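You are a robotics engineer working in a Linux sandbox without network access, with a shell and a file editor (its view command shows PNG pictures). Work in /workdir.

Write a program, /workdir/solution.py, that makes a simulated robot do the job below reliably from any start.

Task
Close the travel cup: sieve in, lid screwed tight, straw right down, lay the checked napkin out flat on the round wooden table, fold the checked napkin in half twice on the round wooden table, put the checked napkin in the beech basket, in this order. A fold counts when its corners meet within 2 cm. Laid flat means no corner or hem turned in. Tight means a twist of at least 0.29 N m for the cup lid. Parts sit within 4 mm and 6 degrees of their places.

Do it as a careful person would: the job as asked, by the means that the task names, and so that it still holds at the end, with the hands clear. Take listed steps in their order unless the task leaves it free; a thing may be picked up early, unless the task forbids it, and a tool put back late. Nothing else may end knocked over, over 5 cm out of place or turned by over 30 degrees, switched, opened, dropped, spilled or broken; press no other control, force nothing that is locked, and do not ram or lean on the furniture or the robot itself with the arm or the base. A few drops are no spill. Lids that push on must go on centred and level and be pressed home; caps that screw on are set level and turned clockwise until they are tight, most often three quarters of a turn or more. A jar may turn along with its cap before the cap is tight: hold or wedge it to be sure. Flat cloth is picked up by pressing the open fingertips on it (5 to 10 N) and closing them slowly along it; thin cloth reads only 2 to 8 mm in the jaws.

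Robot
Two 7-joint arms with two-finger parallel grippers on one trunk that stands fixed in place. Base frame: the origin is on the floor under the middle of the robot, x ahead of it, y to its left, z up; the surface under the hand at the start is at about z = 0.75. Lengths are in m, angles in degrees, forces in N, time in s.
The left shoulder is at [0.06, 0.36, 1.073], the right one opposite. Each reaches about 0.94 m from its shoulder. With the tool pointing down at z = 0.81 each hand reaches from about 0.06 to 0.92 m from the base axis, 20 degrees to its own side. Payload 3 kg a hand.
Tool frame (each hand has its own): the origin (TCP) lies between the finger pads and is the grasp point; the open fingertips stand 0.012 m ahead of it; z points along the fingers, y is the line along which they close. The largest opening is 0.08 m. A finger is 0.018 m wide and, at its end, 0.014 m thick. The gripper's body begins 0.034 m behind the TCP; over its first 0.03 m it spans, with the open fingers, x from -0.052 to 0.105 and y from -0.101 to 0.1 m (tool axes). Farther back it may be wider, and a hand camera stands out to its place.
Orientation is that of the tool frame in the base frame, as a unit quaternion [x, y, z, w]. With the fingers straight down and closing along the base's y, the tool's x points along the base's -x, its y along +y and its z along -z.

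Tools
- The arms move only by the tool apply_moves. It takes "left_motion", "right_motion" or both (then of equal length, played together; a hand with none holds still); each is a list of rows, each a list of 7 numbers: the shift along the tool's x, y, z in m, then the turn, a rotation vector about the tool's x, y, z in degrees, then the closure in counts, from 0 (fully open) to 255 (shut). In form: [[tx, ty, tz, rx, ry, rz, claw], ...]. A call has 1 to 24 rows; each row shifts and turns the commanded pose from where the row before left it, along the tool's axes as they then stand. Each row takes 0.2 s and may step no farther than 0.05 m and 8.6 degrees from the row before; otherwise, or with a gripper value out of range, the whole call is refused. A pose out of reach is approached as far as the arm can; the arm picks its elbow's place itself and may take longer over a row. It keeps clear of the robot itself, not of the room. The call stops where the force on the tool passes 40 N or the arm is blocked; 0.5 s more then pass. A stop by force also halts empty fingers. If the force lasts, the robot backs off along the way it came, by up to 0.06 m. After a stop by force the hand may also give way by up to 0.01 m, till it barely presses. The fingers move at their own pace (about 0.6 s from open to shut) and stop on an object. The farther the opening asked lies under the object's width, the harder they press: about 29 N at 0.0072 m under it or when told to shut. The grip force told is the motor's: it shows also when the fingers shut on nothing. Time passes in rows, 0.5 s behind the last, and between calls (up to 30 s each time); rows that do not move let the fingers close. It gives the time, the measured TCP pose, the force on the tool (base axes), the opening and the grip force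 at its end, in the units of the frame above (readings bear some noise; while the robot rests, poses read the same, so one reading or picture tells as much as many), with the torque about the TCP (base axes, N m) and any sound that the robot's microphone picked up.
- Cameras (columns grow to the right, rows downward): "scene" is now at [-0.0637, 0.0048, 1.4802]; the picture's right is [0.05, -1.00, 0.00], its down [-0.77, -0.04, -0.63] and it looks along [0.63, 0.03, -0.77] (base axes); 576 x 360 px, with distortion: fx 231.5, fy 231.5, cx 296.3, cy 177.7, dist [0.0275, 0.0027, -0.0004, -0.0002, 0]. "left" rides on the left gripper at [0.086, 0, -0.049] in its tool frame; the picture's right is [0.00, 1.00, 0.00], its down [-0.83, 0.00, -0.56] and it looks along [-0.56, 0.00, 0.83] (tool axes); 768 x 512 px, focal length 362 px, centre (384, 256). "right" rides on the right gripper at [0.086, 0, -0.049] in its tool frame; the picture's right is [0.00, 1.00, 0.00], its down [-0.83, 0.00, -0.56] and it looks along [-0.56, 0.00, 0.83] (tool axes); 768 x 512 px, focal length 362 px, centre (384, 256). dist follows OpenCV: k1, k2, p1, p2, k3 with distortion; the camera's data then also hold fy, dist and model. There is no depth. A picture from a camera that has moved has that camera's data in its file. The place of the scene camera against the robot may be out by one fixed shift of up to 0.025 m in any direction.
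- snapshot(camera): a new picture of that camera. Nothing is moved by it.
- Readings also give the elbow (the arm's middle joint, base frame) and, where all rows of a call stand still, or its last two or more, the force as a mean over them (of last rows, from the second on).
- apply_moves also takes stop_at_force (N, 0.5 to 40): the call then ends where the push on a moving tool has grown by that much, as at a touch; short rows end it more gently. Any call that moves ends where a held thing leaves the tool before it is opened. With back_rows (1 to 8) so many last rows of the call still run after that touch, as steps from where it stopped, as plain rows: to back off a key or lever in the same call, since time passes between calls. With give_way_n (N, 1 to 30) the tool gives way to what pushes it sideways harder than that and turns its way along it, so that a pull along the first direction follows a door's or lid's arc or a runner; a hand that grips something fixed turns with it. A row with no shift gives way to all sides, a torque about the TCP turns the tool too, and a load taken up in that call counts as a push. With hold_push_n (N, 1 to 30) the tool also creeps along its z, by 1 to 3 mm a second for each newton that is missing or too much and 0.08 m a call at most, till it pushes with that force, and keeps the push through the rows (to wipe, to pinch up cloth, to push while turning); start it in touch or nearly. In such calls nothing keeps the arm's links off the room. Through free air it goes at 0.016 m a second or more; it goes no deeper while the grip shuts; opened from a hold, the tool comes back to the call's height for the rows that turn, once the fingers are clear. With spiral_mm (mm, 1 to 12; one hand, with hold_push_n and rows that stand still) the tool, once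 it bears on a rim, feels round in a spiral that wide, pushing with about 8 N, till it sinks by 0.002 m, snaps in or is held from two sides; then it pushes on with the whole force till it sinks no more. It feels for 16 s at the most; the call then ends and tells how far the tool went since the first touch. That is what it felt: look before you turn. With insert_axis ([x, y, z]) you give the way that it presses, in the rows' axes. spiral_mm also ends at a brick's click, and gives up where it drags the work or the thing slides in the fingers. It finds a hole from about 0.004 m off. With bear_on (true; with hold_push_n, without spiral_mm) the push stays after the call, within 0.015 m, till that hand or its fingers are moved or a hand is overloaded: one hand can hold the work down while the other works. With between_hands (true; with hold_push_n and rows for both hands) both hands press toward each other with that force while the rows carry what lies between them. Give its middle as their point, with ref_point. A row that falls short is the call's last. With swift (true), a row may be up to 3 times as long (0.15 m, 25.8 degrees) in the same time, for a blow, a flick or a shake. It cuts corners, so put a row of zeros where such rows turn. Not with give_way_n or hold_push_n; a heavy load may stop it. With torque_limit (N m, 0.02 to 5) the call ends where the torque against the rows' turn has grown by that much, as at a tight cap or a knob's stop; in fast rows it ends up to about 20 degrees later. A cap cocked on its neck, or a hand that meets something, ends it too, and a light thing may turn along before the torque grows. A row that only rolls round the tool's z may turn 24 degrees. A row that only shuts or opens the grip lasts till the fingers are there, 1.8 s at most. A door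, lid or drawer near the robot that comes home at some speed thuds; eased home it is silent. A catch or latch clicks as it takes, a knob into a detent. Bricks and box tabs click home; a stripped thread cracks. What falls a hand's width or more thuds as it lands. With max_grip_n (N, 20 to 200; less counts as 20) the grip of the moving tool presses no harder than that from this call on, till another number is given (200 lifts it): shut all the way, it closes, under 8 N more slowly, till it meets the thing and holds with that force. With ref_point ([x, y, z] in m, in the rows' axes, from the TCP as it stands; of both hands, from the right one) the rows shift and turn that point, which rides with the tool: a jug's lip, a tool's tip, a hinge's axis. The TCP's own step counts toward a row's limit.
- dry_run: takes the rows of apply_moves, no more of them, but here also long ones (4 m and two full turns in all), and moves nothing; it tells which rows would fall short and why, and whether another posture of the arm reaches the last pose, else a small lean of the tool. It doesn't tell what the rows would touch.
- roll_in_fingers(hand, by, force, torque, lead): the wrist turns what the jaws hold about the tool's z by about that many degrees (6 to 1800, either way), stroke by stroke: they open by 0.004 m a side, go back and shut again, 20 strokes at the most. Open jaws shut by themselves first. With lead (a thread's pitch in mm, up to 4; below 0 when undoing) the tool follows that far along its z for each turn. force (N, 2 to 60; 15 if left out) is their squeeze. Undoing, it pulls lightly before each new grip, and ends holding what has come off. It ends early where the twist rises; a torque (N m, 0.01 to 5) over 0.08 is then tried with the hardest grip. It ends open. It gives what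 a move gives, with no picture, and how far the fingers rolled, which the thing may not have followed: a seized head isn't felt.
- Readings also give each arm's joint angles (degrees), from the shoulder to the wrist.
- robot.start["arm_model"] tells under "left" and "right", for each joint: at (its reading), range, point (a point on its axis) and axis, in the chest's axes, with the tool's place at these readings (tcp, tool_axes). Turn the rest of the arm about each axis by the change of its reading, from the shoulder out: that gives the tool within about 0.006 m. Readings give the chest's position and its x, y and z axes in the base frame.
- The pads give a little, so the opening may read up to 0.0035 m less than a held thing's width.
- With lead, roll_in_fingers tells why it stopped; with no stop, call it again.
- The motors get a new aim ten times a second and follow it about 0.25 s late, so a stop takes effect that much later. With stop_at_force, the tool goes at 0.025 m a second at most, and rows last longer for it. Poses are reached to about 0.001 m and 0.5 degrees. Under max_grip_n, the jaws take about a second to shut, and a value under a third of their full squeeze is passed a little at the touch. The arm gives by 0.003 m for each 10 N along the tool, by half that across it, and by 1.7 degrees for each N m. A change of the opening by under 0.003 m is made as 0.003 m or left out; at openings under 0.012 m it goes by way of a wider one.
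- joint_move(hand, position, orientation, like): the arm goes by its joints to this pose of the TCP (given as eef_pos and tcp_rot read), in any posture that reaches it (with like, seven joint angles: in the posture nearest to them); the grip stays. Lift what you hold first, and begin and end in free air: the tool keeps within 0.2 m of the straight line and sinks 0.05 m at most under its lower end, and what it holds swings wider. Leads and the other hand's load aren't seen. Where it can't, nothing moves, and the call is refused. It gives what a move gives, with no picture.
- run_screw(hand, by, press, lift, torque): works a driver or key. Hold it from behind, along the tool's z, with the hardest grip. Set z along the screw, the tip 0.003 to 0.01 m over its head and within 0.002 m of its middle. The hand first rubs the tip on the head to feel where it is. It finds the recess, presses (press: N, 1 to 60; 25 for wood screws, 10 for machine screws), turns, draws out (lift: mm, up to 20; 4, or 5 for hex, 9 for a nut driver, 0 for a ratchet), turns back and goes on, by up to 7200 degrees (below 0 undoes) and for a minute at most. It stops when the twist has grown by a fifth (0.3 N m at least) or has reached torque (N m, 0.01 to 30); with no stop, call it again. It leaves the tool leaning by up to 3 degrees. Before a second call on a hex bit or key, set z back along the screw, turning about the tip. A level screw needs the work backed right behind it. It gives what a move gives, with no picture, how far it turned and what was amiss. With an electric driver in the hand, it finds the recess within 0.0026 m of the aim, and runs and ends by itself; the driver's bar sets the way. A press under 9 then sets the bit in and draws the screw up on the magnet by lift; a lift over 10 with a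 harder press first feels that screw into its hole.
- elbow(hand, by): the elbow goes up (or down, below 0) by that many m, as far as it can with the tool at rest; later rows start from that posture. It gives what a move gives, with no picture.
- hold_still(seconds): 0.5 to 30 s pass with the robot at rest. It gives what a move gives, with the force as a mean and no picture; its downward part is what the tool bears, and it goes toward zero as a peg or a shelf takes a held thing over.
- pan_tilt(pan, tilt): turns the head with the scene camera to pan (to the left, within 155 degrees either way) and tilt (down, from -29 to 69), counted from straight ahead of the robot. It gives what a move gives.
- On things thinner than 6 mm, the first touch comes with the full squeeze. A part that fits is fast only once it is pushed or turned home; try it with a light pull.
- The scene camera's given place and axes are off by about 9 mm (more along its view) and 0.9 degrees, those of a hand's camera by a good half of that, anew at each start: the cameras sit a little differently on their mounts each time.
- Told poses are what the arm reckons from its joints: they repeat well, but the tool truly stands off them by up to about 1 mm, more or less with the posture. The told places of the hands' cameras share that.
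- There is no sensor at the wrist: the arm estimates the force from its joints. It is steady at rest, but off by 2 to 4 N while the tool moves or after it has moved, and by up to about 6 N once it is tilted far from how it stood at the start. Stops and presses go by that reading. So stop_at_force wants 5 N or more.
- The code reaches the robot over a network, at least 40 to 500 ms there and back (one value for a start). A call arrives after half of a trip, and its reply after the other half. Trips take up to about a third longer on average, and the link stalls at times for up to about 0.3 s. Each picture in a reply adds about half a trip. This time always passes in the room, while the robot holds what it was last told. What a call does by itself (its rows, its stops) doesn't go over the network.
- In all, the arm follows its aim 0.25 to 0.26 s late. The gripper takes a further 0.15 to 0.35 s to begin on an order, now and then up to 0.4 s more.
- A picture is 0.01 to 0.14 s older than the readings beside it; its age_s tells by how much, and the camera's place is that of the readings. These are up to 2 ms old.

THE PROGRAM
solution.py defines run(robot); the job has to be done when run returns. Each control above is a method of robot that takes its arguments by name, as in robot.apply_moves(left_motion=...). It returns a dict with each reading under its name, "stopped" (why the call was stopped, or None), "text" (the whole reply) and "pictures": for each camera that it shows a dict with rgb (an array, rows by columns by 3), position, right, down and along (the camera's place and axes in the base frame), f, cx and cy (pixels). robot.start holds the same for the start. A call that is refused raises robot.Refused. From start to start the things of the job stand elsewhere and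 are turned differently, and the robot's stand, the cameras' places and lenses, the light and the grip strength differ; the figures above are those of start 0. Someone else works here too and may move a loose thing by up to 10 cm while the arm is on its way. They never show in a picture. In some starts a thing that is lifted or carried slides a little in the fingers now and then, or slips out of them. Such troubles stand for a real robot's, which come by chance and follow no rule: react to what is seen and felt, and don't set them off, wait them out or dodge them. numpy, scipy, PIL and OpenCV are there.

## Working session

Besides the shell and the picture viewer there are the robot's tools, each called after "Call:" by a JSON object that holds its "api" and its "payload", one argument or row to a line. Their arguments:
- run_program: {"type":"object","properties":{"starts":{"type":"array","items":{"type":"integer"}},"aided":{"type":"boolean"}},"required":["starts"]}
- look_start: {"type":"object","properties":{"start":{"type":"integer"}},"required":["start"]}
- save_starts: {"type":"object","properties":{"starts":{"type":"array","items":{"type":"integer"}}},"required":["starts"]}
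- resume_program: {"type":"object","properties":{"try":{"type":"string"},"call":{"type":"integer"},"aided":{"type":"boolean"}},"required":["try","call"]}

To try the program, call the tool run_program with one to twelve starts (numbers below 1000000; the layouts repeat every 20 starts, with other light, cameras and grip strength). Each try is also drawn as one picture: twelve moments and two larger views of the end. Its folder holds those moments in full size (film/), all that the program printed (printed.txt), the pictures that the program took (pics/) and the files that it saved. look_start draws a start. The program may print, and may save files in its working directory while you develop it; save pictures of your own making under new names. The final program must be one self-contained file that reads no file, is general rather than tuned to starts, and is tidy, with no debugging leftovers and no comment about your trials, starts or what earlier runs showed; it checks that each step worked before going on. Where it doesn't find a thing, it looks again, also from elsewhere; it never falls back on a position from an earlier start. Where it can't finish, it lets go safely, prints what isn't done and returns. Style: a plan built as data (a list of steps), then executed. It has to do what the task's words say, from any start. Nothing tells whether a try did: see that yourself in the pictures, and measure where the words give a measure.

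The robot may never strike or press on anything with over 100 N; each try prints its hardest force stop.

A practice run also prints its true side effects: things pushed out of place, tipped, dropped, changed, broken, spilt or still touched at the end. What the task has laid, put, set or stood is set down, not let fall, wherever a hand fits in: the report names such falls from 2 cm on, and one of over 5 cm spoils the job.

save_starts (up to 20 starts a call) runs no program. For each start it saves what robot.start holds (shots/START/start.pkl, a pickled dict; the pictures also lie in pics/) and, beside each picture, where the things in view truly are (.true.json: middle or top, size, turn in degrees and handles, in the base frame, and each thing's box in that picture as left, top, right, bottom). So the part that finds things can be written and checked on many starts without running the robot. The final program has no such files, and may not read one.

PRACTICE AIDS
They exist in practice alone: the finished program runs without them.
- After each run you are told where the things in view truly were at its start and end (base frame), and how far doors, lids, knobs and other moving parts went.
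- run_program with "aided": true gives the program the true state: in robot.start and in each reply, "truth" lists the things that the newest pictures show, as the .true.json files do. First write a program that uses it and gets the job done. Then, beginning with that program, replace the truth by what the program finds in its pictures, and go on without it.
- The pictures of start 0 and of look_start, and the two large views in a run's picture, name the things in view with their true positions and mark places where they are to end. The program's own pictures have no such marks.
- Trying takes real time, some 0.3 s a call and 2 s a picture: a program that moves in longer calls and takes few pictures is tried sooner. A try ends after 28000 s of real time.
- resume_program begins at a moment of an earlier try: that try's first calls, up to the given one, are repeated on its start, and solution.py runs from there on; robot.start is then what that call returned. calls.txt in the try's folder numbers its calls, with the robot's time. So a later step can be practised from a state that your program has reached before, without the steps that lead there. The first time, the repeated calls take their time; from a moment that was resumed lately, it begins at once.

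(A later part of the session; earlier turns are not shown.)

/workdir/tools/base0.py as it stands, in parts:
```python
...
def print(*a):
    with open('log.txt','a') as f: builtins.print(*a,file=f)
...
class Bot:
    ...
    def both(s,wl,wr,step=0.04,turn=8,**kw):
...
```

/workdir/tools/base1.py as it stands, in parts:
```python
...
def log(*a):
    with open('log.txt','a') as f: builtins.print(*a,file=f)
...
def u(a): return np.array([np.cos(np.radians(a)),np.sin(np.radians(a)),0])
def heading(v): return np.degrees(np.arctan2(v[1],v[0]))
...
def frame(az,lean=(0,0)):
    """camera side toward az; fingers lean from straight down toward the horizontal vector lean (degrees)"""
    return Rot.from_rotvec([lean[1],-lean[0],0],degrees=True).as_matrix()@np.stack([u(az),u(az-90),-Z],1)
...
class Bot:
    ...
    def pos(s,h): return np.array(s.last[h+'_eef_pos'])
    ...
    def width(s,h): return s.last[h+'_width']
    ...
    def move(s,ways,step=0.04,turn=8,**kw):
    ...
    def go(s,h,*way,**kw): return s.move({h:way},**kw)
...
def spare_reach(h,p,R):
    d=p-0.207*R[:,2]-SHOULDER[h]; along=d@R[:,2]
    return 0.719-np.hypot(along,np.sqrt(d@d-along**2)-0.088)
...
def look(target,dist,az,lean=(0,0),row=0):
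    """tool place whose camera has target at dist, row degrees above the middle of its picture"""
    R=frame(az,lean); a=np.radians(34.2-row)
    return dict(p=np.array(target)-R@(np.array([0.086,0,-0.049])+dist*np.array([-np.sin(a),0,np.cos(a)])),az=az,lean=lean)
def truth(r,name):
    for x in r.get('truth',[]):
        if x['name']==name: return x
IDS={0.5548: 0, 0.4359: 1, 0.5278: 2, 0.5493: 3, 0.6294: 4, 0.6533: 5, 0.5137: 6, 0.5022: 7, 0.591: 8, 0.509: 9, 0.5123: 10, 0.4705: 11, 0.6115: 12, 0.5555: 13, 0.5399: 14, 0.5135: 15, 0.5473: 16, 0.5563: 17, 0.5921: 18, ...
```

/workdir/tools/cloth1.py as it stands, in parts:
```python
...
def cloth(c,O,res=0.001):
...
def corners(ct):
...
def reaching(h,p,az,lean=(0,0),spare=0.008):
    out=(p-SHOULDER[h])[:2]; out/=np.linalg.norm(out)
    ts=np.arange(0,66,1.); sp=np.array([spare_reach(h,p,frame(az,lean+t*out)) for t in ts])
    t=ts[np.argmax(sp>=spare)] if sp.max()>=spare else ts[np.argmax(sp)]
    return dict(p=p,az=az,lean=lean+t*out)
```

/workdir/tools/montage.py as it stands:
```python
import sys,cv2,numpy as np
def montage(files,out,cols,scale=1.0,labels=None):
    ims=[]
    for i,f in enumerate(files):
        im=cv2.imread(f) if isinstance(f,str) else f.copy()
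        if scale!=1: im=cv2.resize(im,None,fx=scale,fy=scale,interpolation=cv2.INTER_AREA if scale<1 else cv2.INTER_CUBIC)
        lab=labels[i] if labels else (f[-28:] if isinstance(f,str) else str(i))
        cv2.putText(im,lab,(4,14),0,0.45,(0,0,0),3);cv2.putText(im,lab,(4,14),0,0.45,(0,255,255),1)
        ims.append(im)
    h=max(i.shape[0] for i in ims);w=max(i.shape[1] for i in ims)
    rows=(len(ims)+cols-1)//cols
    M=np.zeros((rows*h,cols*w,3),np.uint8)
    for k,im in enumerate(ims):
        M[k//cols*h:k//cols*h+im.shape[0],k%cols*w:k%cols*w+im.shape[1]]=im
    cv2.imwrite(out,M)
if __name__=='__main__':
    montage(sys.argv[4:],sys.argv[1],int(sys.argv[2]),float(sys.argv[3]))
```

View /workdir/tmp/m.png

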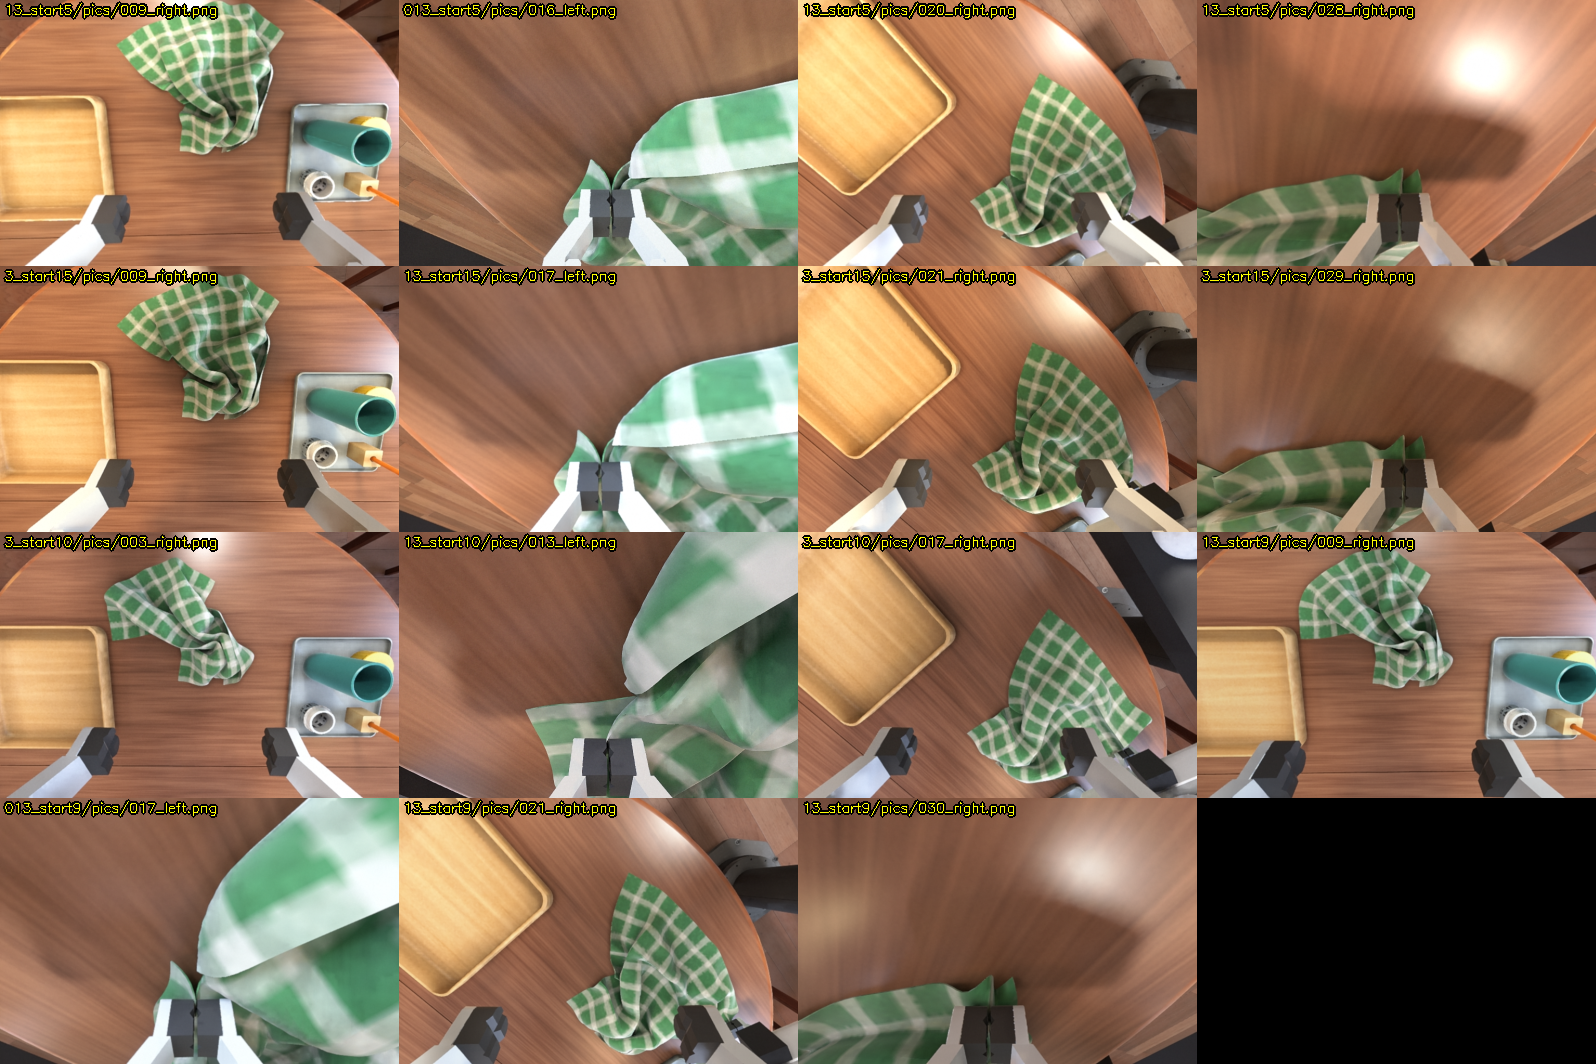

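```bash
cd /workdir
cat > tools/cloth2.py <<'E'
LR=('left','right'); SG={'left':1,'right':-1}
def xy(p,z): return np.r_[p[:2],z]
def mm(v): return str(np.round(np.array(v)*1000).astype(int).tolist()).replace(' ','')
def say(*a): builtins.print(*a,end='; '); log('SAY',*a)
class Cl(Bot):
    S=0.013; E=0.006; W=0.042
    def __init__(s,robot):
        super().__init__(robot); x=truth(robot.start,'round wooden table') or truth(robot.snapshot(camera='scene'),'round wooden table')
        s.O=np.array(x['top'])-[0.833,-0.381,0.75]
        s.view=look(s.at(0.56,-0.37,0.75),0.36,180,24*u(180)[:2],8)
    def at(s,*p): return s.O+np.array(p)
    def nap(s,cam='scene'):
        r=s.r.snapshot(camera=cam); x=truth(r,'checked napkin')
        if x is None: return s.nap()
        T=np.array(x['own_corners']); log('NAP',cam,mm(T-s.O),x['lies_open'],x['top_z'],mm(np.array(x['corners'])-s.O)); s.x=x; s.pic=r['pictures'][cam]; return T
    def again(s,view=None):
        s.go('right',dict(z=max(0.92,s.aim['right'][2]),w=0.08),view or s.view); return s.nap('right')
    def land(s,h,p,az,w,lean=(0,0),F=9,z=0.766):
        s.go(h,dict(p=xy(p,0.83),az=az,lean=lean,w=w),dict(z=z+0.02),dict(z=z,n=2))
        s.go(h,dict(n=4),hold_push_n=F)
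    def pinch(s,h,p,az,w=W,lean=(0,0),F=9,z=0.766,shift=None):
        s.land(h,p,az,w,lean,F,z); z0=s.pos(h)[2]
        for k in range(3):
            if shift is None: st=s.go(h,dict(w=0),dict(n=2),hold_push_n=F,max_grip_n=20)
            else:
                w=s.width(h); st=s.go(h,dict(w=0.013,d=max(w-0.013,0)/2*shift,n=1+int((w-0.013)/0.0045)),dict(w=0,d=0.004*shift),dict(n=2),hold_push_n=F,max_grip_n=20)
            if not st: break
            say('stop',s.width(h))
        s.go(h,dict(z=z0+0.014,lean=(0,0)),dict(n=2),max_grip_n=200)
        if s.last[h+'_grasp_force']<10: say('weak',s.width(h),s.last[h+'_grasp_force'])
        return s.width(h)>0.0008
    def corner(s,h,c,phi,side):
        ok=s.pinch(h,c-side*s.S*u(phi+90)+(s.E+s.W/2)*u(phi),phi+90*side); s.r.snapshot(camera=h); return ok
    def slide(s,h,p,d,az,w=0,turn=0,F=8):
        s.land(h,p,az,w,F=F); s.go(h,dict(d=xy(d,0),turn=turn,n=2),dict(n=1),step=0.012,turn=4,hold_push_n=F); s.go(h,dict(z=0.82))
    def pair(s,c,z,phi,half):
        return {h:reaching(h,xy(c+SG[h]*half*u(phi+90),z),phi+90*SG[h]) for h in LR}
    def fly(s,keys,step=0.025,**kw):
        K=np.array([np.r_[c[:2],z,phi,half] for c,z,phi,half in keys]); pts=[K[0]]
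        for a,c in zip(K,K[1:]): pts+=list(np.linspace(a,c,2+int((np.linalg.norm((c-a)[:3])+abs(c[3]-a[3])*0.003)/step))[1:])
        ps=[s.pair(np.r_[k[:2],0],k[2],k[3],k[4]) for k in pts]
        stop=s.move({h:[p[h] for p in ps] for h in LR},step=step*1.5,**kw)
        if kw: return stop
        if stop: say(stop[:80]); raise StopIteration
        for h in LR:
            d=np.linalg.norm(s.pos(h)-ps[-1][h]['p'])
            if d>0.005: say('short',h[0],round(d,3))
    def held(s):
        d=s.pos('left')-s.pos('right'); return (s.pos('left')+s.pos('right'))/2,heading(d)-90,np.linalg.norm(d)/2
    def wait(s,n=3): s.move({h:[dict(n=n)] for h in LR})
    def clear(s):
        s.move({h:[dict(d=0.14*Z)] for h in LR})
        s.move({'left':[dict(p=s.at(0.36,0.03,1.0),lean=(0,0),az=90,w=0.08)],'right':[dict(z=1.0,w=0.08),s.view]})
    def seen_corners(s,view=None):
        T=s.again(view); cs=corners(cloth(s.pic,s.O)); a=[min(cs,key=lambda k:np.linalg.norm(k['tip']-p[:2]))['az'] for p in T]; say('seen',mm((T-s.O)[2:,:2]),round(a[2]),round(a[3])); return T,a
    def flatten(s,slide=0.125):
        at=s.at; S=s.S; W=s.W
        s.move({'left':[dict(p=at(0.40,0.05,1.0),az=90)],'right':[dict(p=at(0.46,-0.35,0.95),az=195)]})
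        D=at(0.457,-0.339,0.75); d=slide
        while spare_reach('left',xy(D+d*u(105)+0.027*u(-30)+S*u(-120),0.76),frame(60))<0.012: d+=0.005
        s.slide('right',D+0.028*u(-70),d*u(105),200,0.012)
        for k in range(3):
            T,a=s.seen_corners()
            s.move({'left':[dict(p=at(0.42,-0.2,0.98),az=70)],'right':[dict(p=at(0.55,-0.55,1.03))]})
            if s.corner('left',T[3],a[3]+45,1): break
            say('miss l'); s.go('left',dict(z=0.9,w=0.08),dict(p=at(0.40,0.05,1.0),az=90))
        else: raise StopIteration
        for k in range(3):
            T,a=s.seen_corners(look(at(0.50,-0.50,0.75),0.30,230,20*u(230)[:2],8))
            s.go('right',dict(p=at(0.47,-0.52,0.90),az=290,lean=(0,0)))
            if s.corner('right',T[2],a[2]-45,-1): break
            say('miss r')
        else: raise StopIteration
        g=0.165-S; Y=-0.365; L=0.33-s.E-W; c0,phi0,g0=s.held()
        s.fly([(c0,0.80,phi0,min(g0,g-0.012)),(at(0.47,Y,0),0.92,0,g-0.012),(at(0.48,Y,0),1.12,0,g-0.012)],0.03)
        st=s.fly([(at(0.48,Y,0),1.12,0,g+0.008)],stop_at_force=5); g=s.held()[2]-0.003; say('half',round(g,4),bool(st))
        X=0.745
        while spare_reach('left',at(X,Y+g,1.05),frame(90,reaching('left',at(X,Y+g,1.05),90)['lean']))<0.003: X-=0.005
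        s.fly([(at(0.48,Y,0),1.12,0,g),(at(X,Y,0),1.08,0,g)],0.03); s.wait()
        s.fly([(at(X,Y,0),1.08,0,g),(at(X-0.003,Y,0),1.04,0,g),(at(X-0.135,Y,0),0.935,0,g),(at(X-0.235,Y,0),0.84,0,g),(at(X-L+0.005,Y,0),0.795,0,g),(at(X-L-0.003,Y,0),0.78,0,g)])
        s.move({h:[dict(z=0.7655),dict(w=W+0.004,d=-W/2*u(0),n=6),dict(n=1),dict(z=0.80)] for h in LR},step=0.01); s.clear()
        T=s.nap('right'); say('FLAT',s.x['lies_open'],mm((T-s.O)[:,:2]))
        if s.x['lies_open']<0.85: raise StopIteration
        short=0.40-(T[3]-s.O)[0]
        if short>0.008:
            s.slide('right',(T[0]+T[1])/2-0.02*u(0),(short+0.005)*u(0),180,0.08); T=s.again(); say('PULLED',s.x['lies_open'],mm((T-s.O)[:,:2]))
        return T
E
cat > tmp/e14.py <<'E'
# slide press x, fold 2: distance from closed edge, opening, force; packet: e, w, tilt, asym
V={0:(0.48,0.08,0.05,9,-0.004,0.05,6,1),2:(0.48,0.08,0.08,9,-0.012,0.06,5,0),3:(0.52,0.08,0.06,16,-0.004,0.05,0,1),6:(0.52,0.05,0.05,9,-0.004,0.07,4,1),
   8:(0.57,0.05,0.08,9,-0.008,0.045,6,0),14:(0.57,0.08,0.08,16,-0.004,0.04,8,1),5:(0.48,0.065,0.06,9,-0.004,0.05,6,1),15:(0.52,0.08,0.06,5,-0.012,0.06,5,0),
   1:(0.48,0.065,0.045,9,-0.004,0.05,3,1),4:(0.52,0.10,0.06,9,-0.004,0.06,5,1),10:(0.50,0.08,0.07,12,-0.008,0.05,6,0),9:(0.48,0.03,0.06,9,-0.004,0.05,6,1)}
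def run(robot):
    b=Cl(robot); at=b.at; O=b.O; S=b.S
    px,dist,w2,F2,e3,w3,tilt3,asym=V[IDS[robot.start['left_eef_pos'][0]]]
    def err(T,pairs): return mm([(T[i]-T[j])[:2] for i,j in pairs])
    try:
        T=b.flatten()
        mid=(T[0]+T[1])/2-0.165*u(0); d=0.485+O[0]-mid[0]; x=max(px+O[0],0.385+O[0]-d)
        b.slide('right',np.r_[x,mid[1],0],np.r_[d,-0.365+O[1]-mid[1],0],180,0.08); T=b.again(); say('SLID',mm((T-O)))
        phi=heading(T[0]-T[1])-90; w=0.045
        P={'left':T[0]-0.165*u(phi)-S*u(phi+90),'right':T[1]-0.165*u(phi)+S*u(phi+90)}
        b.move({'left':[dict(p=at(0.45,-0.2,0.98),az=90)],'right':[dict(p=at(0.48,-0.52,0.92),az=270,lean=(0,0))]})
        for h in LR:
            if not b.pinch(h,P[h],phi+90*SG[h],w): say('miss',h); return
        c0,phi0,g=b.held(); Y=-0.365; g-=0.001
        b.fly([(c0,0.78,phi0,g),(c0,0.86,phi0,g),(at(0.50,Y,0),0.94,0,g),(at(0.555,Y,0),0.935,0,g)],0.02); b.wait(); b.nap(); b.nap('left')
        b.fly([(at(0.555,Y,0),0.935,0,g),(at(0.555,Y,0),0.915,0,g),(at(0.52,Y,0),0.885,0,g),(at(0.43,Y,0),0.80,0,g),(at(0.405,Y,0),0.775,0,g)],0.015); b.nap('right')
        b.move({h:[dict(z=0.770),dict(w=0.03,d=-0.013*u(0),n=3),dict(d=-0.02*u(0)+0.003*Z,n=2),dict(z=0.80)] for h in LR},step=0.01); b.clear()
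        T=b.nap('right'); say('FOLD1',err(T,((3,0),(2,1))),b.x['top_z'],b.x['lies_open'])
        phi=heading(T[0]+T[3]-T[1]-T[2])-90; m=T.mean(0)-(0.165-dist)*u(phi)
        b.go('left',look(at(0.50,-0.34,0.83),0.36,115,35*u(-65)[:2],8))
        b.go('right',dict(p=xy(m,0.92),az=phi+180,lean=(0,0)))
        ok=b.pinch('right',m,phi+180,w2,F=F2,z=0.768); T2=b.nap('right'); b.nap('left'); say('two',b.width('right'),mm((T2-T)[:,1]))
        if not ok: return
        hang=0.165-w2/2; top=0.762+hang; X=0.50+dist; Y=-0.28
        b.go('right',dict(z=top+0.03),dict(p=at(X,Y,top+0.03),az=180),dict(n=4),step=0.02); T=b.nap('left'); say('hang',mm(T-b.pos('right')))
        b.go('right',dict(p=at(X,Y,top+0.01)),dict(p=at(X,Y-0.035,top-0.02)),dict(p=at(X,Y-hang+0.01,0.805)),dict(p=at(X,Y-hang-0.02,0.778)),step=0.015); b.nap('left'); b.nap('right')
        b.go('right',dict(z=0.773),dict(w=0.03,d=0.013*u(-90),n=3),dict(d=w2/2*u(-90)+0.003*Z,n=2),dict(z=0.81),step=0.01)
        T=b.again(); say('FOLD2',mm((T-T.mean(0))[:,:2]),b.x['top_z'],b.x['lies_open'])
        ct=cloth(b.pic,O); x0=T.mean(0)[0]-0.082; edge=ct[np.abs(ct[:,0]-x0)<0.01,1].min(); say('size',mm(np.ptp(ct,axis=0)))
        m=np.r_[x0,edge+e3+w3/2,0]
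        b.go('right',dict(p=xy(m,0.92),az=180,lean=(0,0)))
        ok=b.pinch('right',m,180,w3,lean=tilt3*u(90)[:2],z=0.772,shift=u(90) if asym else None); b.nap('right'); b.nap('left'); say('four',b.width('right'))
        if not ok: return
        hang=0.165-(e3+w3)*(1 if e3+w3<0.05 else 0.8); top=0.767+hang; X=0.651; Y=-0.58
        b.go('right',dict(z=0.97),dict(n=3),step=0.02); T=b.nap('left'); say('hang',mm(T-b.pos('right')))
        b.go('right',dict(p=at(X,Y,0.97)),dict(n=3),dict(p=at(X,Y,top+0.01)),dict(p=at(X,Y-0.035,top-0.02)),dict(p=at(X,Y-hang+0.02,0.81)),dict(p=at(X,Y-hang,0.783)),step=0.015); b.nap('right')
        b.go('right',dict(z=0.778),dict(w=0.035,d=0.012*u(-90),n=3),dict(z=0.80,d=0.005*u(-90),n=3),dict(z=0.85))
        T=b.again(look(at(0.65,-0.656,0.75),0.3,180,24*u(180)[:2],8)); say('BASKET',mm((T-T.mean(0))[:,:2]),mm(T.mean(0)-O),b.x['top_z'])
    except StopIteration: say('gave up')
E
cat tools/base1.py tools/cloth1.py tools/cloth2.py tmp/e14.py > solution.py && python3 -c "import solution"
```

```text
(no output)
```

Call:
{"api": "run_program", "payload": {
  "starts": [0,2,3,6,8,14,5,15,1,4,10,9],
  "aided": true
}}

```text
start 0: the program ran to its end; ended at 62 s after 30 calls; force stops 0; side effects: none; picture: runs/014_start0/film.png
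truly, at the start (base frame, m): travel cup middle [0.611, -0.141, 0.814], turned -90.0 degrees; pip sieve middle [0.708, -0.143, 0.773], turned -90.0 degrees; drinking straw middle [0.711, -0.056, 0.849], turned -90.0 degrees; cup lid middle [0.611, -0.054, 0.774], turned -90.0 degrees; checked napkin middle [0.548, -0.379, 0.767], its own corners [[0.65, -0.32, 0.752], [0.642, -0.41, 0.751], [0.563, -0.534, 0.751], [0.457, -0.339, 0.752]], 32% lying open; round wooden table top [0.833, -0.381, 0.75], turned -90.0 degrees; beech basket inside top [0.651, -0.656, 0.755], turned -90.0 degrees; cup tray middle [0.656, -0.101, 0.772], turned -90.0 degrees
truly, at the end (base frame, m): travel cup middle [0.611, -0.141, 0.814], turned -90.0 degrees; pip sieve middle [0.708, -0.143, 0.773], turned -90.0 degrees; drinking straw middle [0.711, -0.056, 0.849], turned -90.0 degrees; cup lid middle [0.611, -0.054, 0.774], turned -90.0 degrees; checked napkin middle [0.558, -0.34, 0.755], its own corners [[0.692, -0.171, 0.786], [0.725, -0.471, 0.751], [0.457, -0.52, 0.751], [0.525, -0.283, 0.751]], 75% lying open; round wooden table top [0.833, -0.381, 0.75], turned -90.0 degrees; beech basket inside top [0.651, -0.656, 0.755], turned -90.0 degrees; beech basket middle [0.651, -0.656, 0.77], turned -90.0 degrees; cup tray middle [0.656, -0.101, 0.772], turned -90.0 degrees
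seen [[448,-515],[430,-215]] 80 -79; seen [[444,-514],[416,-209]] 78 -82; half 0.138 True; FLAT 0.75 [[692,-171],[725,-471],[457,-520],[525,-283]]; gave up;

start 2: the program ran to its end; ended at 80 s after 39 calls; force stops 0; side effects: none; picture: runs/014_start2/film.png
truly, at the start (base frame, m): travel cup middle [0.611, -0.141, 0.814], turned -90.0 degrees; pip sieve middle [0.708, -0.143, 0.773], turned -90.0 degrees; drinking straw middle [0.711, -0.056, 0.849], turned -90.0 degrees; cup lid middle [0.611, -0.054, 0.774], turned -90.0 degrees; checked napkin middle [0.548, -0.379, 0.767], its own corners [[0.65, -0.32, 0.752], [0.642, -0.41, 0.751], [0.563, -0.534, 0.751], [0.457, -0.339, 0.752]], 32% lying open; round wooden table top [0.833, -0.381, 0.75], turned -90.0 degrees; beech basket inside top [0.651, -0.656, 0.755], turned -90.0 degrees; cup tray middle [0.656, -0.101, 0.772], turned -90.0 degrees
truly, at the end (base frame, m): travel cup middle [0.611, -0.141, 0.814], turned -90.0 degrees; pip sieve middle [0.708, -0.143, 0.773], turned -90.0 degrees; drinking straw middle [0.711, -0.056, 0.849], turned -90.0 degrees; cup lid middle [0.611, -0.054, 0.774], turned -90.0 degrees; checked napkin middle [0.55, -0.319, 0.755], its own corners [[0.69, -0.159, 0.755], [0.724, -0.445, 0.751], [0.455, -0.501, 0.751], [0.429, -0.213, 0.751]], 77% lying open; round wooden table top [0.833, -0.381, 0.75], turned -90.0 degrees; beech basket inside top [0.651, -0.656, 0.755], turned -90.0 degrees; cup tray middle [0.656, -0.101, 0.772], turned -90.0 degrees; beech basket middle [0.651, -0.656, 0.77], turned -90.0 degrees
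seen [[448,-515],[431,-214]] 79 -83; miss l; seen [[446,-515],[424,-212]] 79 -92; seen [[432,-510],[436,-224]] 75 -74; half 0.1352 True; FLAT 0.77 [[690,-159],[724,-445],[455,-501],[429,-213]]; gave up;

start 3: the program ran to its end; ended at 68 s after 30 calls; force stops 0; side effects: none; picture: runs/014_start3/film.png
truly, at the start (base frame, m): travel cup middle [0.611, -0.141, 0.814], turned -90.0 degrees; pip sieve middle [0.708, -0.143, 0.773], turned -90.0 degrees; drinking straw middle [0.711, -0.056, 0.849], turned -90.0 degrees; cup lid middle [0.611, -0.054, 0.774], turned -90.0 degrees; checked napkin middle [0.548, -0.379, 0.767], its own corners [[0.65, -0.32, 0.752], [0.642, -0.41, 0.751], [0.563, -0.534, 0.751], [0.457, -0.339, 0.752]], 32% lying open; round wooden table top [0.833, -0.381, 0.75], turned -90.0 degrees; beech basket inside top [0.651, -0.656, 0.755], turned -90.0 degrees; cup tray middle [0.656, -0.101, 0.772], turned -90.0 degrees
truly, at the end (base frame, m): travel cup middle [0.611, -0.141, 0.814], turned -90.0 degrees; pip sieve middle [0.708, -0.143, 0.773], turned -90.0 degrees; drinking straw middle [0.711, -0.056, 0.849], turned -90.0 degrees; cup lid middle [0.611, -0.054, 0.774], turned -90.0 degrees; checked napkin middle [0.558, -0.342, 0.755], its own corners [[0.688, -0.157, 0.763], [0.727, -0.471, 0.751], [0.455, -0.523, 0.751], [0.521, -0.284, 0.751]], 77% lying open; round wooden table top [0.833, -0.381, 0.75], turned -90.0 degrees; beech basket inside top [0.651, -0.656, 0.755], turned -90.0 degrees; cup tray middle [0.656, -0.101, 0.772], turned -90.0 degrees; beech basket middle [0.651, -0.656, 0.77], turned -90.0 degrees
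seen [[448,-514],[431,-214]] 79 -81; seen [[442,-512],[422,-210]] 76 -85; half 0.1364 True; FLAT 0.77 [[688,-157],[727,-471],[455,-523],[521,-284]]; gave up;

start 6: the program ran to its end; ended at 65 s after 30 calls; force stops 0; side effects: none; picture: runs/014_start6/film.png
truly, at the start (base frame, m): travel cup middle [0.611, -0.141, 0.814], turned -90.0 degrees; pip sieve middle [0.708, -0.143, 0.773], turned -90.0 degrees; drinking straw middle [0.711, -0.056, 0.849], turned -90.0 degrees; cup lid middle [0.611, -0.054, 0.774], turned -90.0 degrees; checked napkin middle [0.548, -0.379, 0.767], its own corners [[0.65, -0.32, 0.752], [0.642, -0.41, 0.751], [0.563, -0.534, 0.751], [0.457, -0.339, 0.752]], 32% lying open; round wooden table top [0.833, -0.381, 0.75], turned -90.0 degrees; beech basket inside top [0.651, -0.656, 0.755], turned -90.0 degrees; cup tray middle [0.656, -0.101, 0.772], turned -90.0 degrees
truly, at the end (base frame, m): travel cup middle [0.611, -0.141, 0.814], turned -90.0 degrees; pip sieve middle [0.708, -0.143, 0.773], turned -90.0 degrees; drinking straw middle [0.711, -0.056, 0.849], turned -90.0 degrees; cup lid middle [0.611, -0.054, 0.774], turned -90.0 degrees; checked napkin middle [0.556, -0.333, 0.755], its own corners [[0.699, -0.164, 0.772], [0.721, -0.472, 0.751], [0.438, -0.505, 0.751], [0.515, -0.274, 0.751]], 77% lying open; round wooden table top [0.833, -0.381, 0.75], turned -90.0 degrees; beech basket inside top [0.651, -0.656, 0.755], turned -90.0 degrees; beech basket middle [0.651, -0.656, 0.77], turned -90.0 degrees; cup tray middle [0.656, -0.101, 0.772], turned -90.0 degrees
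seen [[443,-512],[428,-213]] 74 -79; seen [[439,-512],[418,-206]] 74 -60; half 0.1374 True; FLAT 0.77 [[699,-164],[721,-472],[438,-505],[515,-274]]; gave up;

start 8: the program ran to its end; ended at 70 s after 30 calls; force stops 0; side effects: none; picture: runs/014_start8/film.png
truly, at the start (base frame, m): travel cup middle [0.611, -0.141, 0.814], turned -90.0 degrees; pip sieve middle [0.708, -0.143, 0.773], turned -90.0 degrees; drinking straw middle [0.711, -0.056, 0.849], turned -90.0 degrees; cup lid middle [0.611, -0.054, 0.774], turned -90.0 degrees; checked napkin middle [0.548, -0.379, 0.767], its own corners [[0.65, -0.32, 0.752], [0.642, -0.41, 0.751], [0.563, -0.534, 0.751], [0.457, -0.339, 0.752]], 32% lying open; round wooden table top [0.833, -0.381, 0.75], turned -90.0 degrees; beech basket inside top [0.651, -0.656, 0.755], turned -90.0 degrees; cup tray middle [0.656, -0.101, 0.772], turned -90.0 degrees
truly, at the end (base frame, m): travel cup middle [0.611, -0.141, 0.814], turned -90.0 degrees; pip sieve middle [0.708, -0.143, 0.773], turned -90.0 degrees; drinking straw middle [0.711, -0.056, 0.849], turned -90.0 degrees; cup lid middle [0.611, -0.054, 0.774], turned -90.0 degrees; checked napkin middle [0.556, -0.336, 0.753], its own corners [[0.691, -0.242, 0.752], [0.726, -0.465, 0.751], [0.448, -0.517, 0.751], [0.516, -0.267, 0.751]], 74% lying open; round wooden table top [0.833, -0.381, 0.75], turned -90.0 degrees; beech basket inside top [0.651, -0.656, 0.755], turned -90.0 degrees; cup tray middle [0.656, -0.101, 0.772], turned -90.0 degrees; beech basket middle [0.651, -0.656, 0.77], turned -90.0 degrees
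seen [[445,-514],[428,-213]] 77 -81; seen [[437,-511],[419,-206]] 75 -104; half 0.1365 True; FLAT 0.74 [[691,-242],[726,-465],[448,-517],[516,-267]]; gave up;

start 14: the program ran to its end; ended at 74 s after 30 calls; force stops 0; side effects: none; picture: runs/014_start14/film.png
truly, at the start (base frame, m): travel cup middle [0.611, -0.141, 0.814], turned -90.0 degrees; pip sieve middle [0.708, -0.143, 0.773], turned -90.0 degrees; drinking straw middle [0.711, -0.056, 0.849], turned -90.0 degrees; cup lid middle [0.611, -0.054, 0.774], turned -90.0 degrees; checked napkin middle [0.548, -0.379, 0.767], its own corners [[0.65, -0.32, 0.752], [0.642, -0.41, 0.751], [0.563, -0.534, 0.751], [0.457, -0.339, 0.752]], 32% lying open; round wooden table top [0.833, -0.381, 0.75], turned -90.0 degrees; beech basket inside top [0.651, -0.656, 0.755], turned -90.0 degrees; cup tray middle [0.656, -0.101, 0.772], turned -90.0 degrees
truly, at the end (base frame, m): travel cup middle [0.611, -0.141, 0.814], turned -90.0 degrees; pip sieve middle [0.708, -0.143, 0.773], turned -90.0 degrees; drinking straw middle [0.711, -0.056, 0.849], turned -90.0 degrees; cup lid middle [0.611, -0.054, 0.774], turned -90.0 degrees; checked napkin middle [0.559, -0.336, 0.755], its own corners [[0.692, -0.163, 0.782], [0.729, -0.466, 0.751], [0.452, -0.517, 0.751], [0.531, -0.273, 0.75]], 77% lying open; round wooden table top [0.833, -0.381, 0.75], turned -90.0 degrees; beech basket inside top [0.651, -0.656, 0.755], turned -90.0 degrees; cup tray middle [0.656, -0.101, 0.772], turned -90.0 degrees; beech basket middle [0.651, -0.656, 0.77], turned -90.0 degrees
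seen [[448,-515],[429,-215]] 79 -80; seen [[439,-512],[419,-206]] 75 -109; half 0.1355 True; FLAT 0.77 [[692,-163],[729,-466],[452,-517],[531,-273]]; gave up;

start 5: the program ran to its end; ended at 62 s after 30 calls; force stops 0; side effects: none; picture: runs/014_start5/film.png
truly, at the start (base frame, m): travel cup middle [0.661, -0.191, 0.814], turned -90.0 degrees; pip sieve middle [0.758, -0.193, 0.773], turned -90.0 degrees; drinking straw middle [0.761, -0.106, 0.849], turned -90.0 degrees; cup lid middle [0.661, -0.104, 0.774], turned -90.0 degrees; checked napkin middle [0.598, -0.429, 0.767], its own corners [[0.7, -0.37, 0.752], [0.692, -0.46, 0.751], [0.613, -0.584, 0.751], [0.507, -0.389, 0.752]], 32% lying open; round wooden table top [0.883, -0.431, 0.75], turned -90.0 degrees; beech basket inside top [0.701, -0.706, 0.755], turned -90.0 degrees
truly, at the end (base frame, m): travel cup middle [0.661, -0.191, 0.814], turned -90.0 degrees; pip sieve middle [0.758, -0.193, 0.773], turned -90.0 degrees; drinking straw middle [0.761, -0.106, 0.849], turned -90.0 degrees; cup lid middle [0.661, -0.104, 0.774], turned -90.0 degrees; checked napkin middle [0.56, -0.384, 0.755], its own corners [[0.711, -0.243, 0.751], [0.726, -0.515, 0.751], [0.449, -0.554, 0.752], [0.495, -0.31, 0.751]], 75% lying open; round wooden table top [0.883, -0.431, 0.75], turned -90.0 degrees; beech basket inside top [0.701, -0.706, 0.755], turned -90.0 degrees; cup tray middle [0.706, -0.151, 0.772], turned -90.0 degrees; beech basket middle [0.701, -0.706, 0.77], turned -90.0 degrees
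seen [[449,-515],[430,-215]] 80 -79; seen [[438,-512],[419,-209]] 78 -61; half 0.1382 True; FLAT 0.75 [[661,-193],[676,-465],[399,-504],[445,-260]]; gave up;

start 15: the program ran to its end; ended at 195 s after 92 calls; force stops 0; side effects: none; picture: runs/014_start15/film.png
truly, at the start (base frame, m): travel cup middle [0.711, -0.141, 0.814], turned -90.0 degrees; pip sieve middle [0.808, -0.143, 0.773], turned -90.0 degrees; drinking straw middle [0.811, -0.056, 0.849], turned -90.0 degrees; cup lid middle [0.711, -0.054, 0.774], turned -90.0 degrees; checked napkin middle [0.648, -0.379, 0.767], its own corners [[0.75, -0.32, 0.752], [0.742, -0.41, 0.751], [0.663, -0.534, 0.751], [0.557, -0.339, 0.752]], 32% lying open; round wooden table top [0.933, -0.381, 0.75], turned -90.0 degrees; beech basket inside top [0.751, -0.656, 0.755], turned -90.0 degrees; cup tray middle [0.756, -0.101, 0.772], turned -90.0 degrees; blue striped towel middle [0.505, 0.299, 0.619], its own corners [[0.395, 0.35, 0.601], [0.428, 0.234, 0.601], [0.59, 0.3, 0.638], [0.619, 0.356, 0.603]], 25% lying open
truly, at the end (base frame, m): travel cup middle [0.711, -0.141, 0.814], turned -90.0 degrees; pip sieve middle [0.808, -0.143, 0.773], turned -90.0 degrees; cup lid middle [0.711, -0.054, 0.774], turned -90.0 degrees; checked napkin middle [0.726, -0.522, 0.77], its own corners [[0.729, -0.332, 0.751], [0.709, -0.479, 0.755], [0.744, -0.713, 0.756], [0.642, -0.478, 0.751]], 37% lying open; round wooden table top [0.933, -0.381, 0.75], turned -90.0 degrees; beech basket inside top [0.751, -0.656, 0.755], turned -90.0 degrees; beech basket middle [0.751, -0.656, 0.77], turned -90.0 degrees; cup tray middle [0.756, -0.101, 0.772], turned -90.0 degrees
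seen [[450,-516],[428,-217]] 78 -75; seen [[444,-514],[445,-219]] 76 -136; half 0.1493 True; FLAT 0.93 [[692,-192],[684,-516],[365,-522],[373,-203]]; PULLED 0.98 [[723,-192],[715,-518],[394,-522],[392,-200]]; SLID [[656,-201,751],[650,-526,751],[329,-535,754],[331,-209,743]]; FOLD1 [[-9,-7],[-4,-10]] 0.764 0.51; two 0.0018 [-16,15,4,-6]; hang [[73,9,-169],[59,-54,-158],[-102,-135,-175],[-107,38,-175]]; FOLD2 [[114,29],[70,-33],[-91,-86],[-93,88]] 0.801 0.3; size [246,219]; four 0.0022; hang [[183,85,-219],[77,-17,-217],[-11,0,-13],[-4,90,-219]]; BASKET [[23,168],[3,21],[38,-213],[-64,22]] [606,-500,753] 0.811;

start 1: the program ran to its end; ended at 62 s after 30 calls; force stops 0; side effects: none; picture: runs/014_start1/film.png
truly, at the start (base frame, m): travel cup middle [0.661, -0.041, 0.814], turned -90.0 degrees; pip sieve middle [0.758, -0.043, 0.773], turned -90.0 degrees; drinking straw middle [0.761, 0.044, 0.849], turned -90.0 degrees; cup lid middle [0.661, 0.046, 0.774], turned -90.0 degrees; checked napkin middle [0.598, -0.279, 0.767], its own corners [[0.7, -0.22, 0.752], [0.692, -0.31, 0.751], [0.613, -0.434, 0.751], [0.507, -0.239, 0.752]], 32% lying open; round wooden table top [0.883, -0.281, 0.75], turned -90.0 degrees; beech basket inside top [0.701, -0.556, 0.755], turned -90.0 degrees; cup tray middle [0.706, -0.001, 0.772], turned -90.0 degrees
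truly, at the end (base frame, m): travel cup middle [0.661, -0.041, 0.814], turned -90.0 degrees; pip sieve middle [0.758, -0.043, 0.773], turned -90.0 degrees; drinking straw middle [0.761, 0.044, 0.849], turned -90.0 degrees; cup lid middle [0.661, 0.046, 0.774], turned -90.0 degrees; checked napkin middle [0.607, -0.232, 0.755], its own corners [[0.747, -0.138, 0.753], [0.773, -0.37, 0.751], [0.462, -0.403, 0.751], [0.558, -0.171, 0.751]], 74% lying open; round wooden table top [0.883, -0.281, 0.75], turned -90.0 degrees; beech basket inside top [0.701, -0.556, 0.755], turned -90.0 degrees; cup tray middle [0.706, -0.001, 0.772], turned -90.0 degrees; beech basket middle [0.701, -0.556, 0.77], turned -90.0 degrees
seen [[450,-516],[432,-213]] 79 -81; seen [[444,-513],[421,-206]] 76 -56; half 0.1388 True; FLAT 0.74 [[697,-238],[723,-470],[412,-503],[508,-271]]; gave up;

start 4: the program ran to its end; ended at 69 s after 30 calls; force stops 0; side effects: none; picture: runs/014_start4/film.png
truly, at the start (base frame, m): travel cup middle [0.611, -0.091, 0.814], turned -90.0 degrees; pip sieve middle [0.708, -0.093, 0.773], turned -90.0 degrees; drinking straw middle [0.711, -0.006, 0.849], turned -90.0 degrees; cup lid middle [0.611, -0.004, 0.774], turned -90.0 degrees; checked napkin middle [0.548, -0.329, 0.767], its own corners [[0.65, -0.27, 0.752], [0.642, -0.36, 0.751], [0.563, -0.484, 0.751], [0.457, -0.289, 0.752]], 32% lying open; round wooden table top [0.833, -0.331, 0.75], turned -90.0 degrees; beech basket inside top [0.651, -0.606, 0.755], turned -90.0 degrees
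truly, at the end (base frame, m): travel cup middle [0.611, -0.091, 0.814], turned -90.0 degrees; pip sieve middle [0.708, -0.093, 0.773], turned -90.0 degrees; drinking straw middle [0.711, -0.006, 0.849], turned -90.0 degrees; cup lid middle [0.611, -0.004, 0.774], turned -90.0 degrees; checked napkin middle [0.559, -0.282, 0.755], its own corners [[0.697, -0.113, 0.776], [0.728, -0.416, 0.751], [0.435, -0.465, 0.752], [0.526, -0.227, 0.751]], 80% lying open; round wooden table top [0.833, -0.331, 0.75], turned -90.0 degrees; beech basket inside top [0.651, -0.606, 0.755], turned -90.0 degrees; cup tray middle [0.656, -0.051, 0.772], turned -90.0 degrees; beech basket middle [0.651, -0.606, 0.77], turned -90.0 degrees
seen [[448,-515],[431,-215]] 79 -81; seen [[441,-512],[419,-209]] 78 -63; half 0.1372 True; FLAT 0.8 [[697,-163],[728,-466],[435,-515],[526,-277]]; gave up;

start 10: the program ran to its end; ended at 62 s after 32 calls; force stops 0; side effects: none; picture: runs/014_start10/film.png
truly, at the start (base frame, m): travel cup middle [0.511, -0.041, 0.814], turned -90.0 degrees; pip sieve middle [0.608, -0.043, 0.773], turned -90.0 degrees; drinking straw middle [0.611, 0.044, 0.849], turned -90.0 degrees; cup lid middle [0.511, 0.046, 0.774], turned -90.0 degrees; checked napkin middle [0.448, -0.279, 0.767], its own corners [[0.55, -0.22, 0.752], [0.542, -0.31, 0.751], [0.463, -0.434, 0.751], [0.357, -0.239, 0.752]], 32% lying open; round wooden table top [0.733, -0.281, 0.75], turned -90.0 degrees; beech basket inside top [0.551, -0.556, 0.755], turned -90.0 degrees; cup tray middle [0.556, -0.001, 0.772], turned -90.0 degrees
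truly, at the end (base frame, m): travel cup middle [0.511, -0.041, 0.814], turned -90.0 degrees; pip sieve middle [0.608, -0.043, 0.773], turned -90.0 degrees; drinking straw middle [0.611, 0.044, 0.849], turned -90.0 degrees; cup lid middle [0.511, 0.046, 0.774], turned -90.0 degrees; checked napkin middle [0.403, -0.22, 0.761], its own corners [[0.524, -0.194, 0.784], [0.544, -0.277, 0.751], [0.342, -0.415, 0.751], [0.278, -0.115, 0.753]], 49% lying open; round wooden table top [0.733, -0.281, 0.75], turned -90.0 degrees; beech basket inside top [0.551, -0.556, 0.755], turned -90.0 degrees; beech basket middle [0.551, -0.556, 0.77], turned -90.0 degrees; cup tray middle [0.556, -0.001, 0.772], turned -90.0 degrees
seen [[460,-519],[428,-216]] 79 -78; miss l; seen [[454,-519],[410,-215]] 79 -72; miss l; seen [[442,-514],[397,-211]] 74 -69; miss l; gave up;

start 9: the program ran to its end; ended at 71 s after 30 calls; force stops 0; side effects: none; picture: runs/014_start9/film.png
truly, at the start (base frame, m): travel cup middle [0.661, -0.091, 0.814], turned -90.0 degrees; pip sieve middle [0.758, -0.093, 0.773], turned -90.0 degrees; drinking straw middle [0.761, -0.006, 0.849], turned -90.0 degrees; cup lid middle [0.661, -0.004, 0.774], turned -90.0 degrees; checked napkin middle [0.598, -0.329, 0.767], its own corners [[0.7, -0.27, 0.752], [0.692, -0.36, 0.751], [0.613, -0.484, 0.751], [0.507, -0.289, 0.752]], 32% lying open; round wooden table top [0.883, -0.331, 0.75], turned -90.0 degrees; beech basket inside top [0.701, -0.606, 0.755], turned -90.0 degrees
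truly, at the end (base frame, m): travel cup middle [0.661, -0.091, 0.814], turned -90.0 degrees; pip sieve middle [0.758, -0.093, 0.773], turned -90.0 degrees; drinking straw middle [0.761, -0.006, 0.849], turned -90.0 degrees; cup lid middle [0.661, -0.004, 0.774], turned -90.0 degrees; checked napkin middle [0.605, -0.281, 0.756], its own corners [[0.747, -0.127, 0.766], [0.755, -0.399, 0.751], [0.492, -0.452, 0.751], [0.562, -0.233, 0.751]], 76% lying open; round wooden table top [0.883, -0.331, 0.75], turned -90.0 degrees; beech basket inside top [0.701, -0.606, 0.755], turned -90.0 degrees; cup tray middle [0.706, -0.051, 0.772], turned -90.0 degrees; beech basket middle [0.701, -0.606, 0.77], turned -90.0 degrees
seen [[450,-516],[430,-216]] 80 -81; seen [[441,-513],[420,-209]] 77 -54; half 0.1355 True; FLAT 0.76 [[697,-177],[705,-449],[442,-502],[512,-283]]; gave up;
```

```bash
cd /workdir && R=runs/014_start; ls ${R}15/pics/*.png | xargs -n1 basename | tr '\n' ' '; echo; ls ${R}0/pics/*.png | xargs -n1 basename | tr '\n' ' '; python3 tools/montage.py tmp/m.png 3 0.66 $(ls ${R}0/pics/*.png | sed -n '4p;5p;8p') $(ls ${R}9/pics/*.png | sed -n '4p;5p;6p') $(ls ${R}15/pics/*.png | sed -n '4p;5p;6p');  python3 tools/montage.py tmp/m2.png 4 0.52 $(ls ${R}15/pics/*.png | sed -n '9,24p')
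```

```text
000_left.png 000_right.png 000_scene.png 009_right.png 017_left.png 019_right.png 027_right.png 040_right.png 047_right.png 055_right.png 071_scene.png 072_left.png 074_right.png 080_right.png 088_right.png 090_left.png 092_left.png 095_left.png 096_right.png 099_right.png 107_right.png 108_left.png 110_left.png 114_right.png 117_right.png 
000_left.png 000_right.png 000_scene.png 009_right.png 017_left.png 019_right.png 027_right.png 040_right.png 
```

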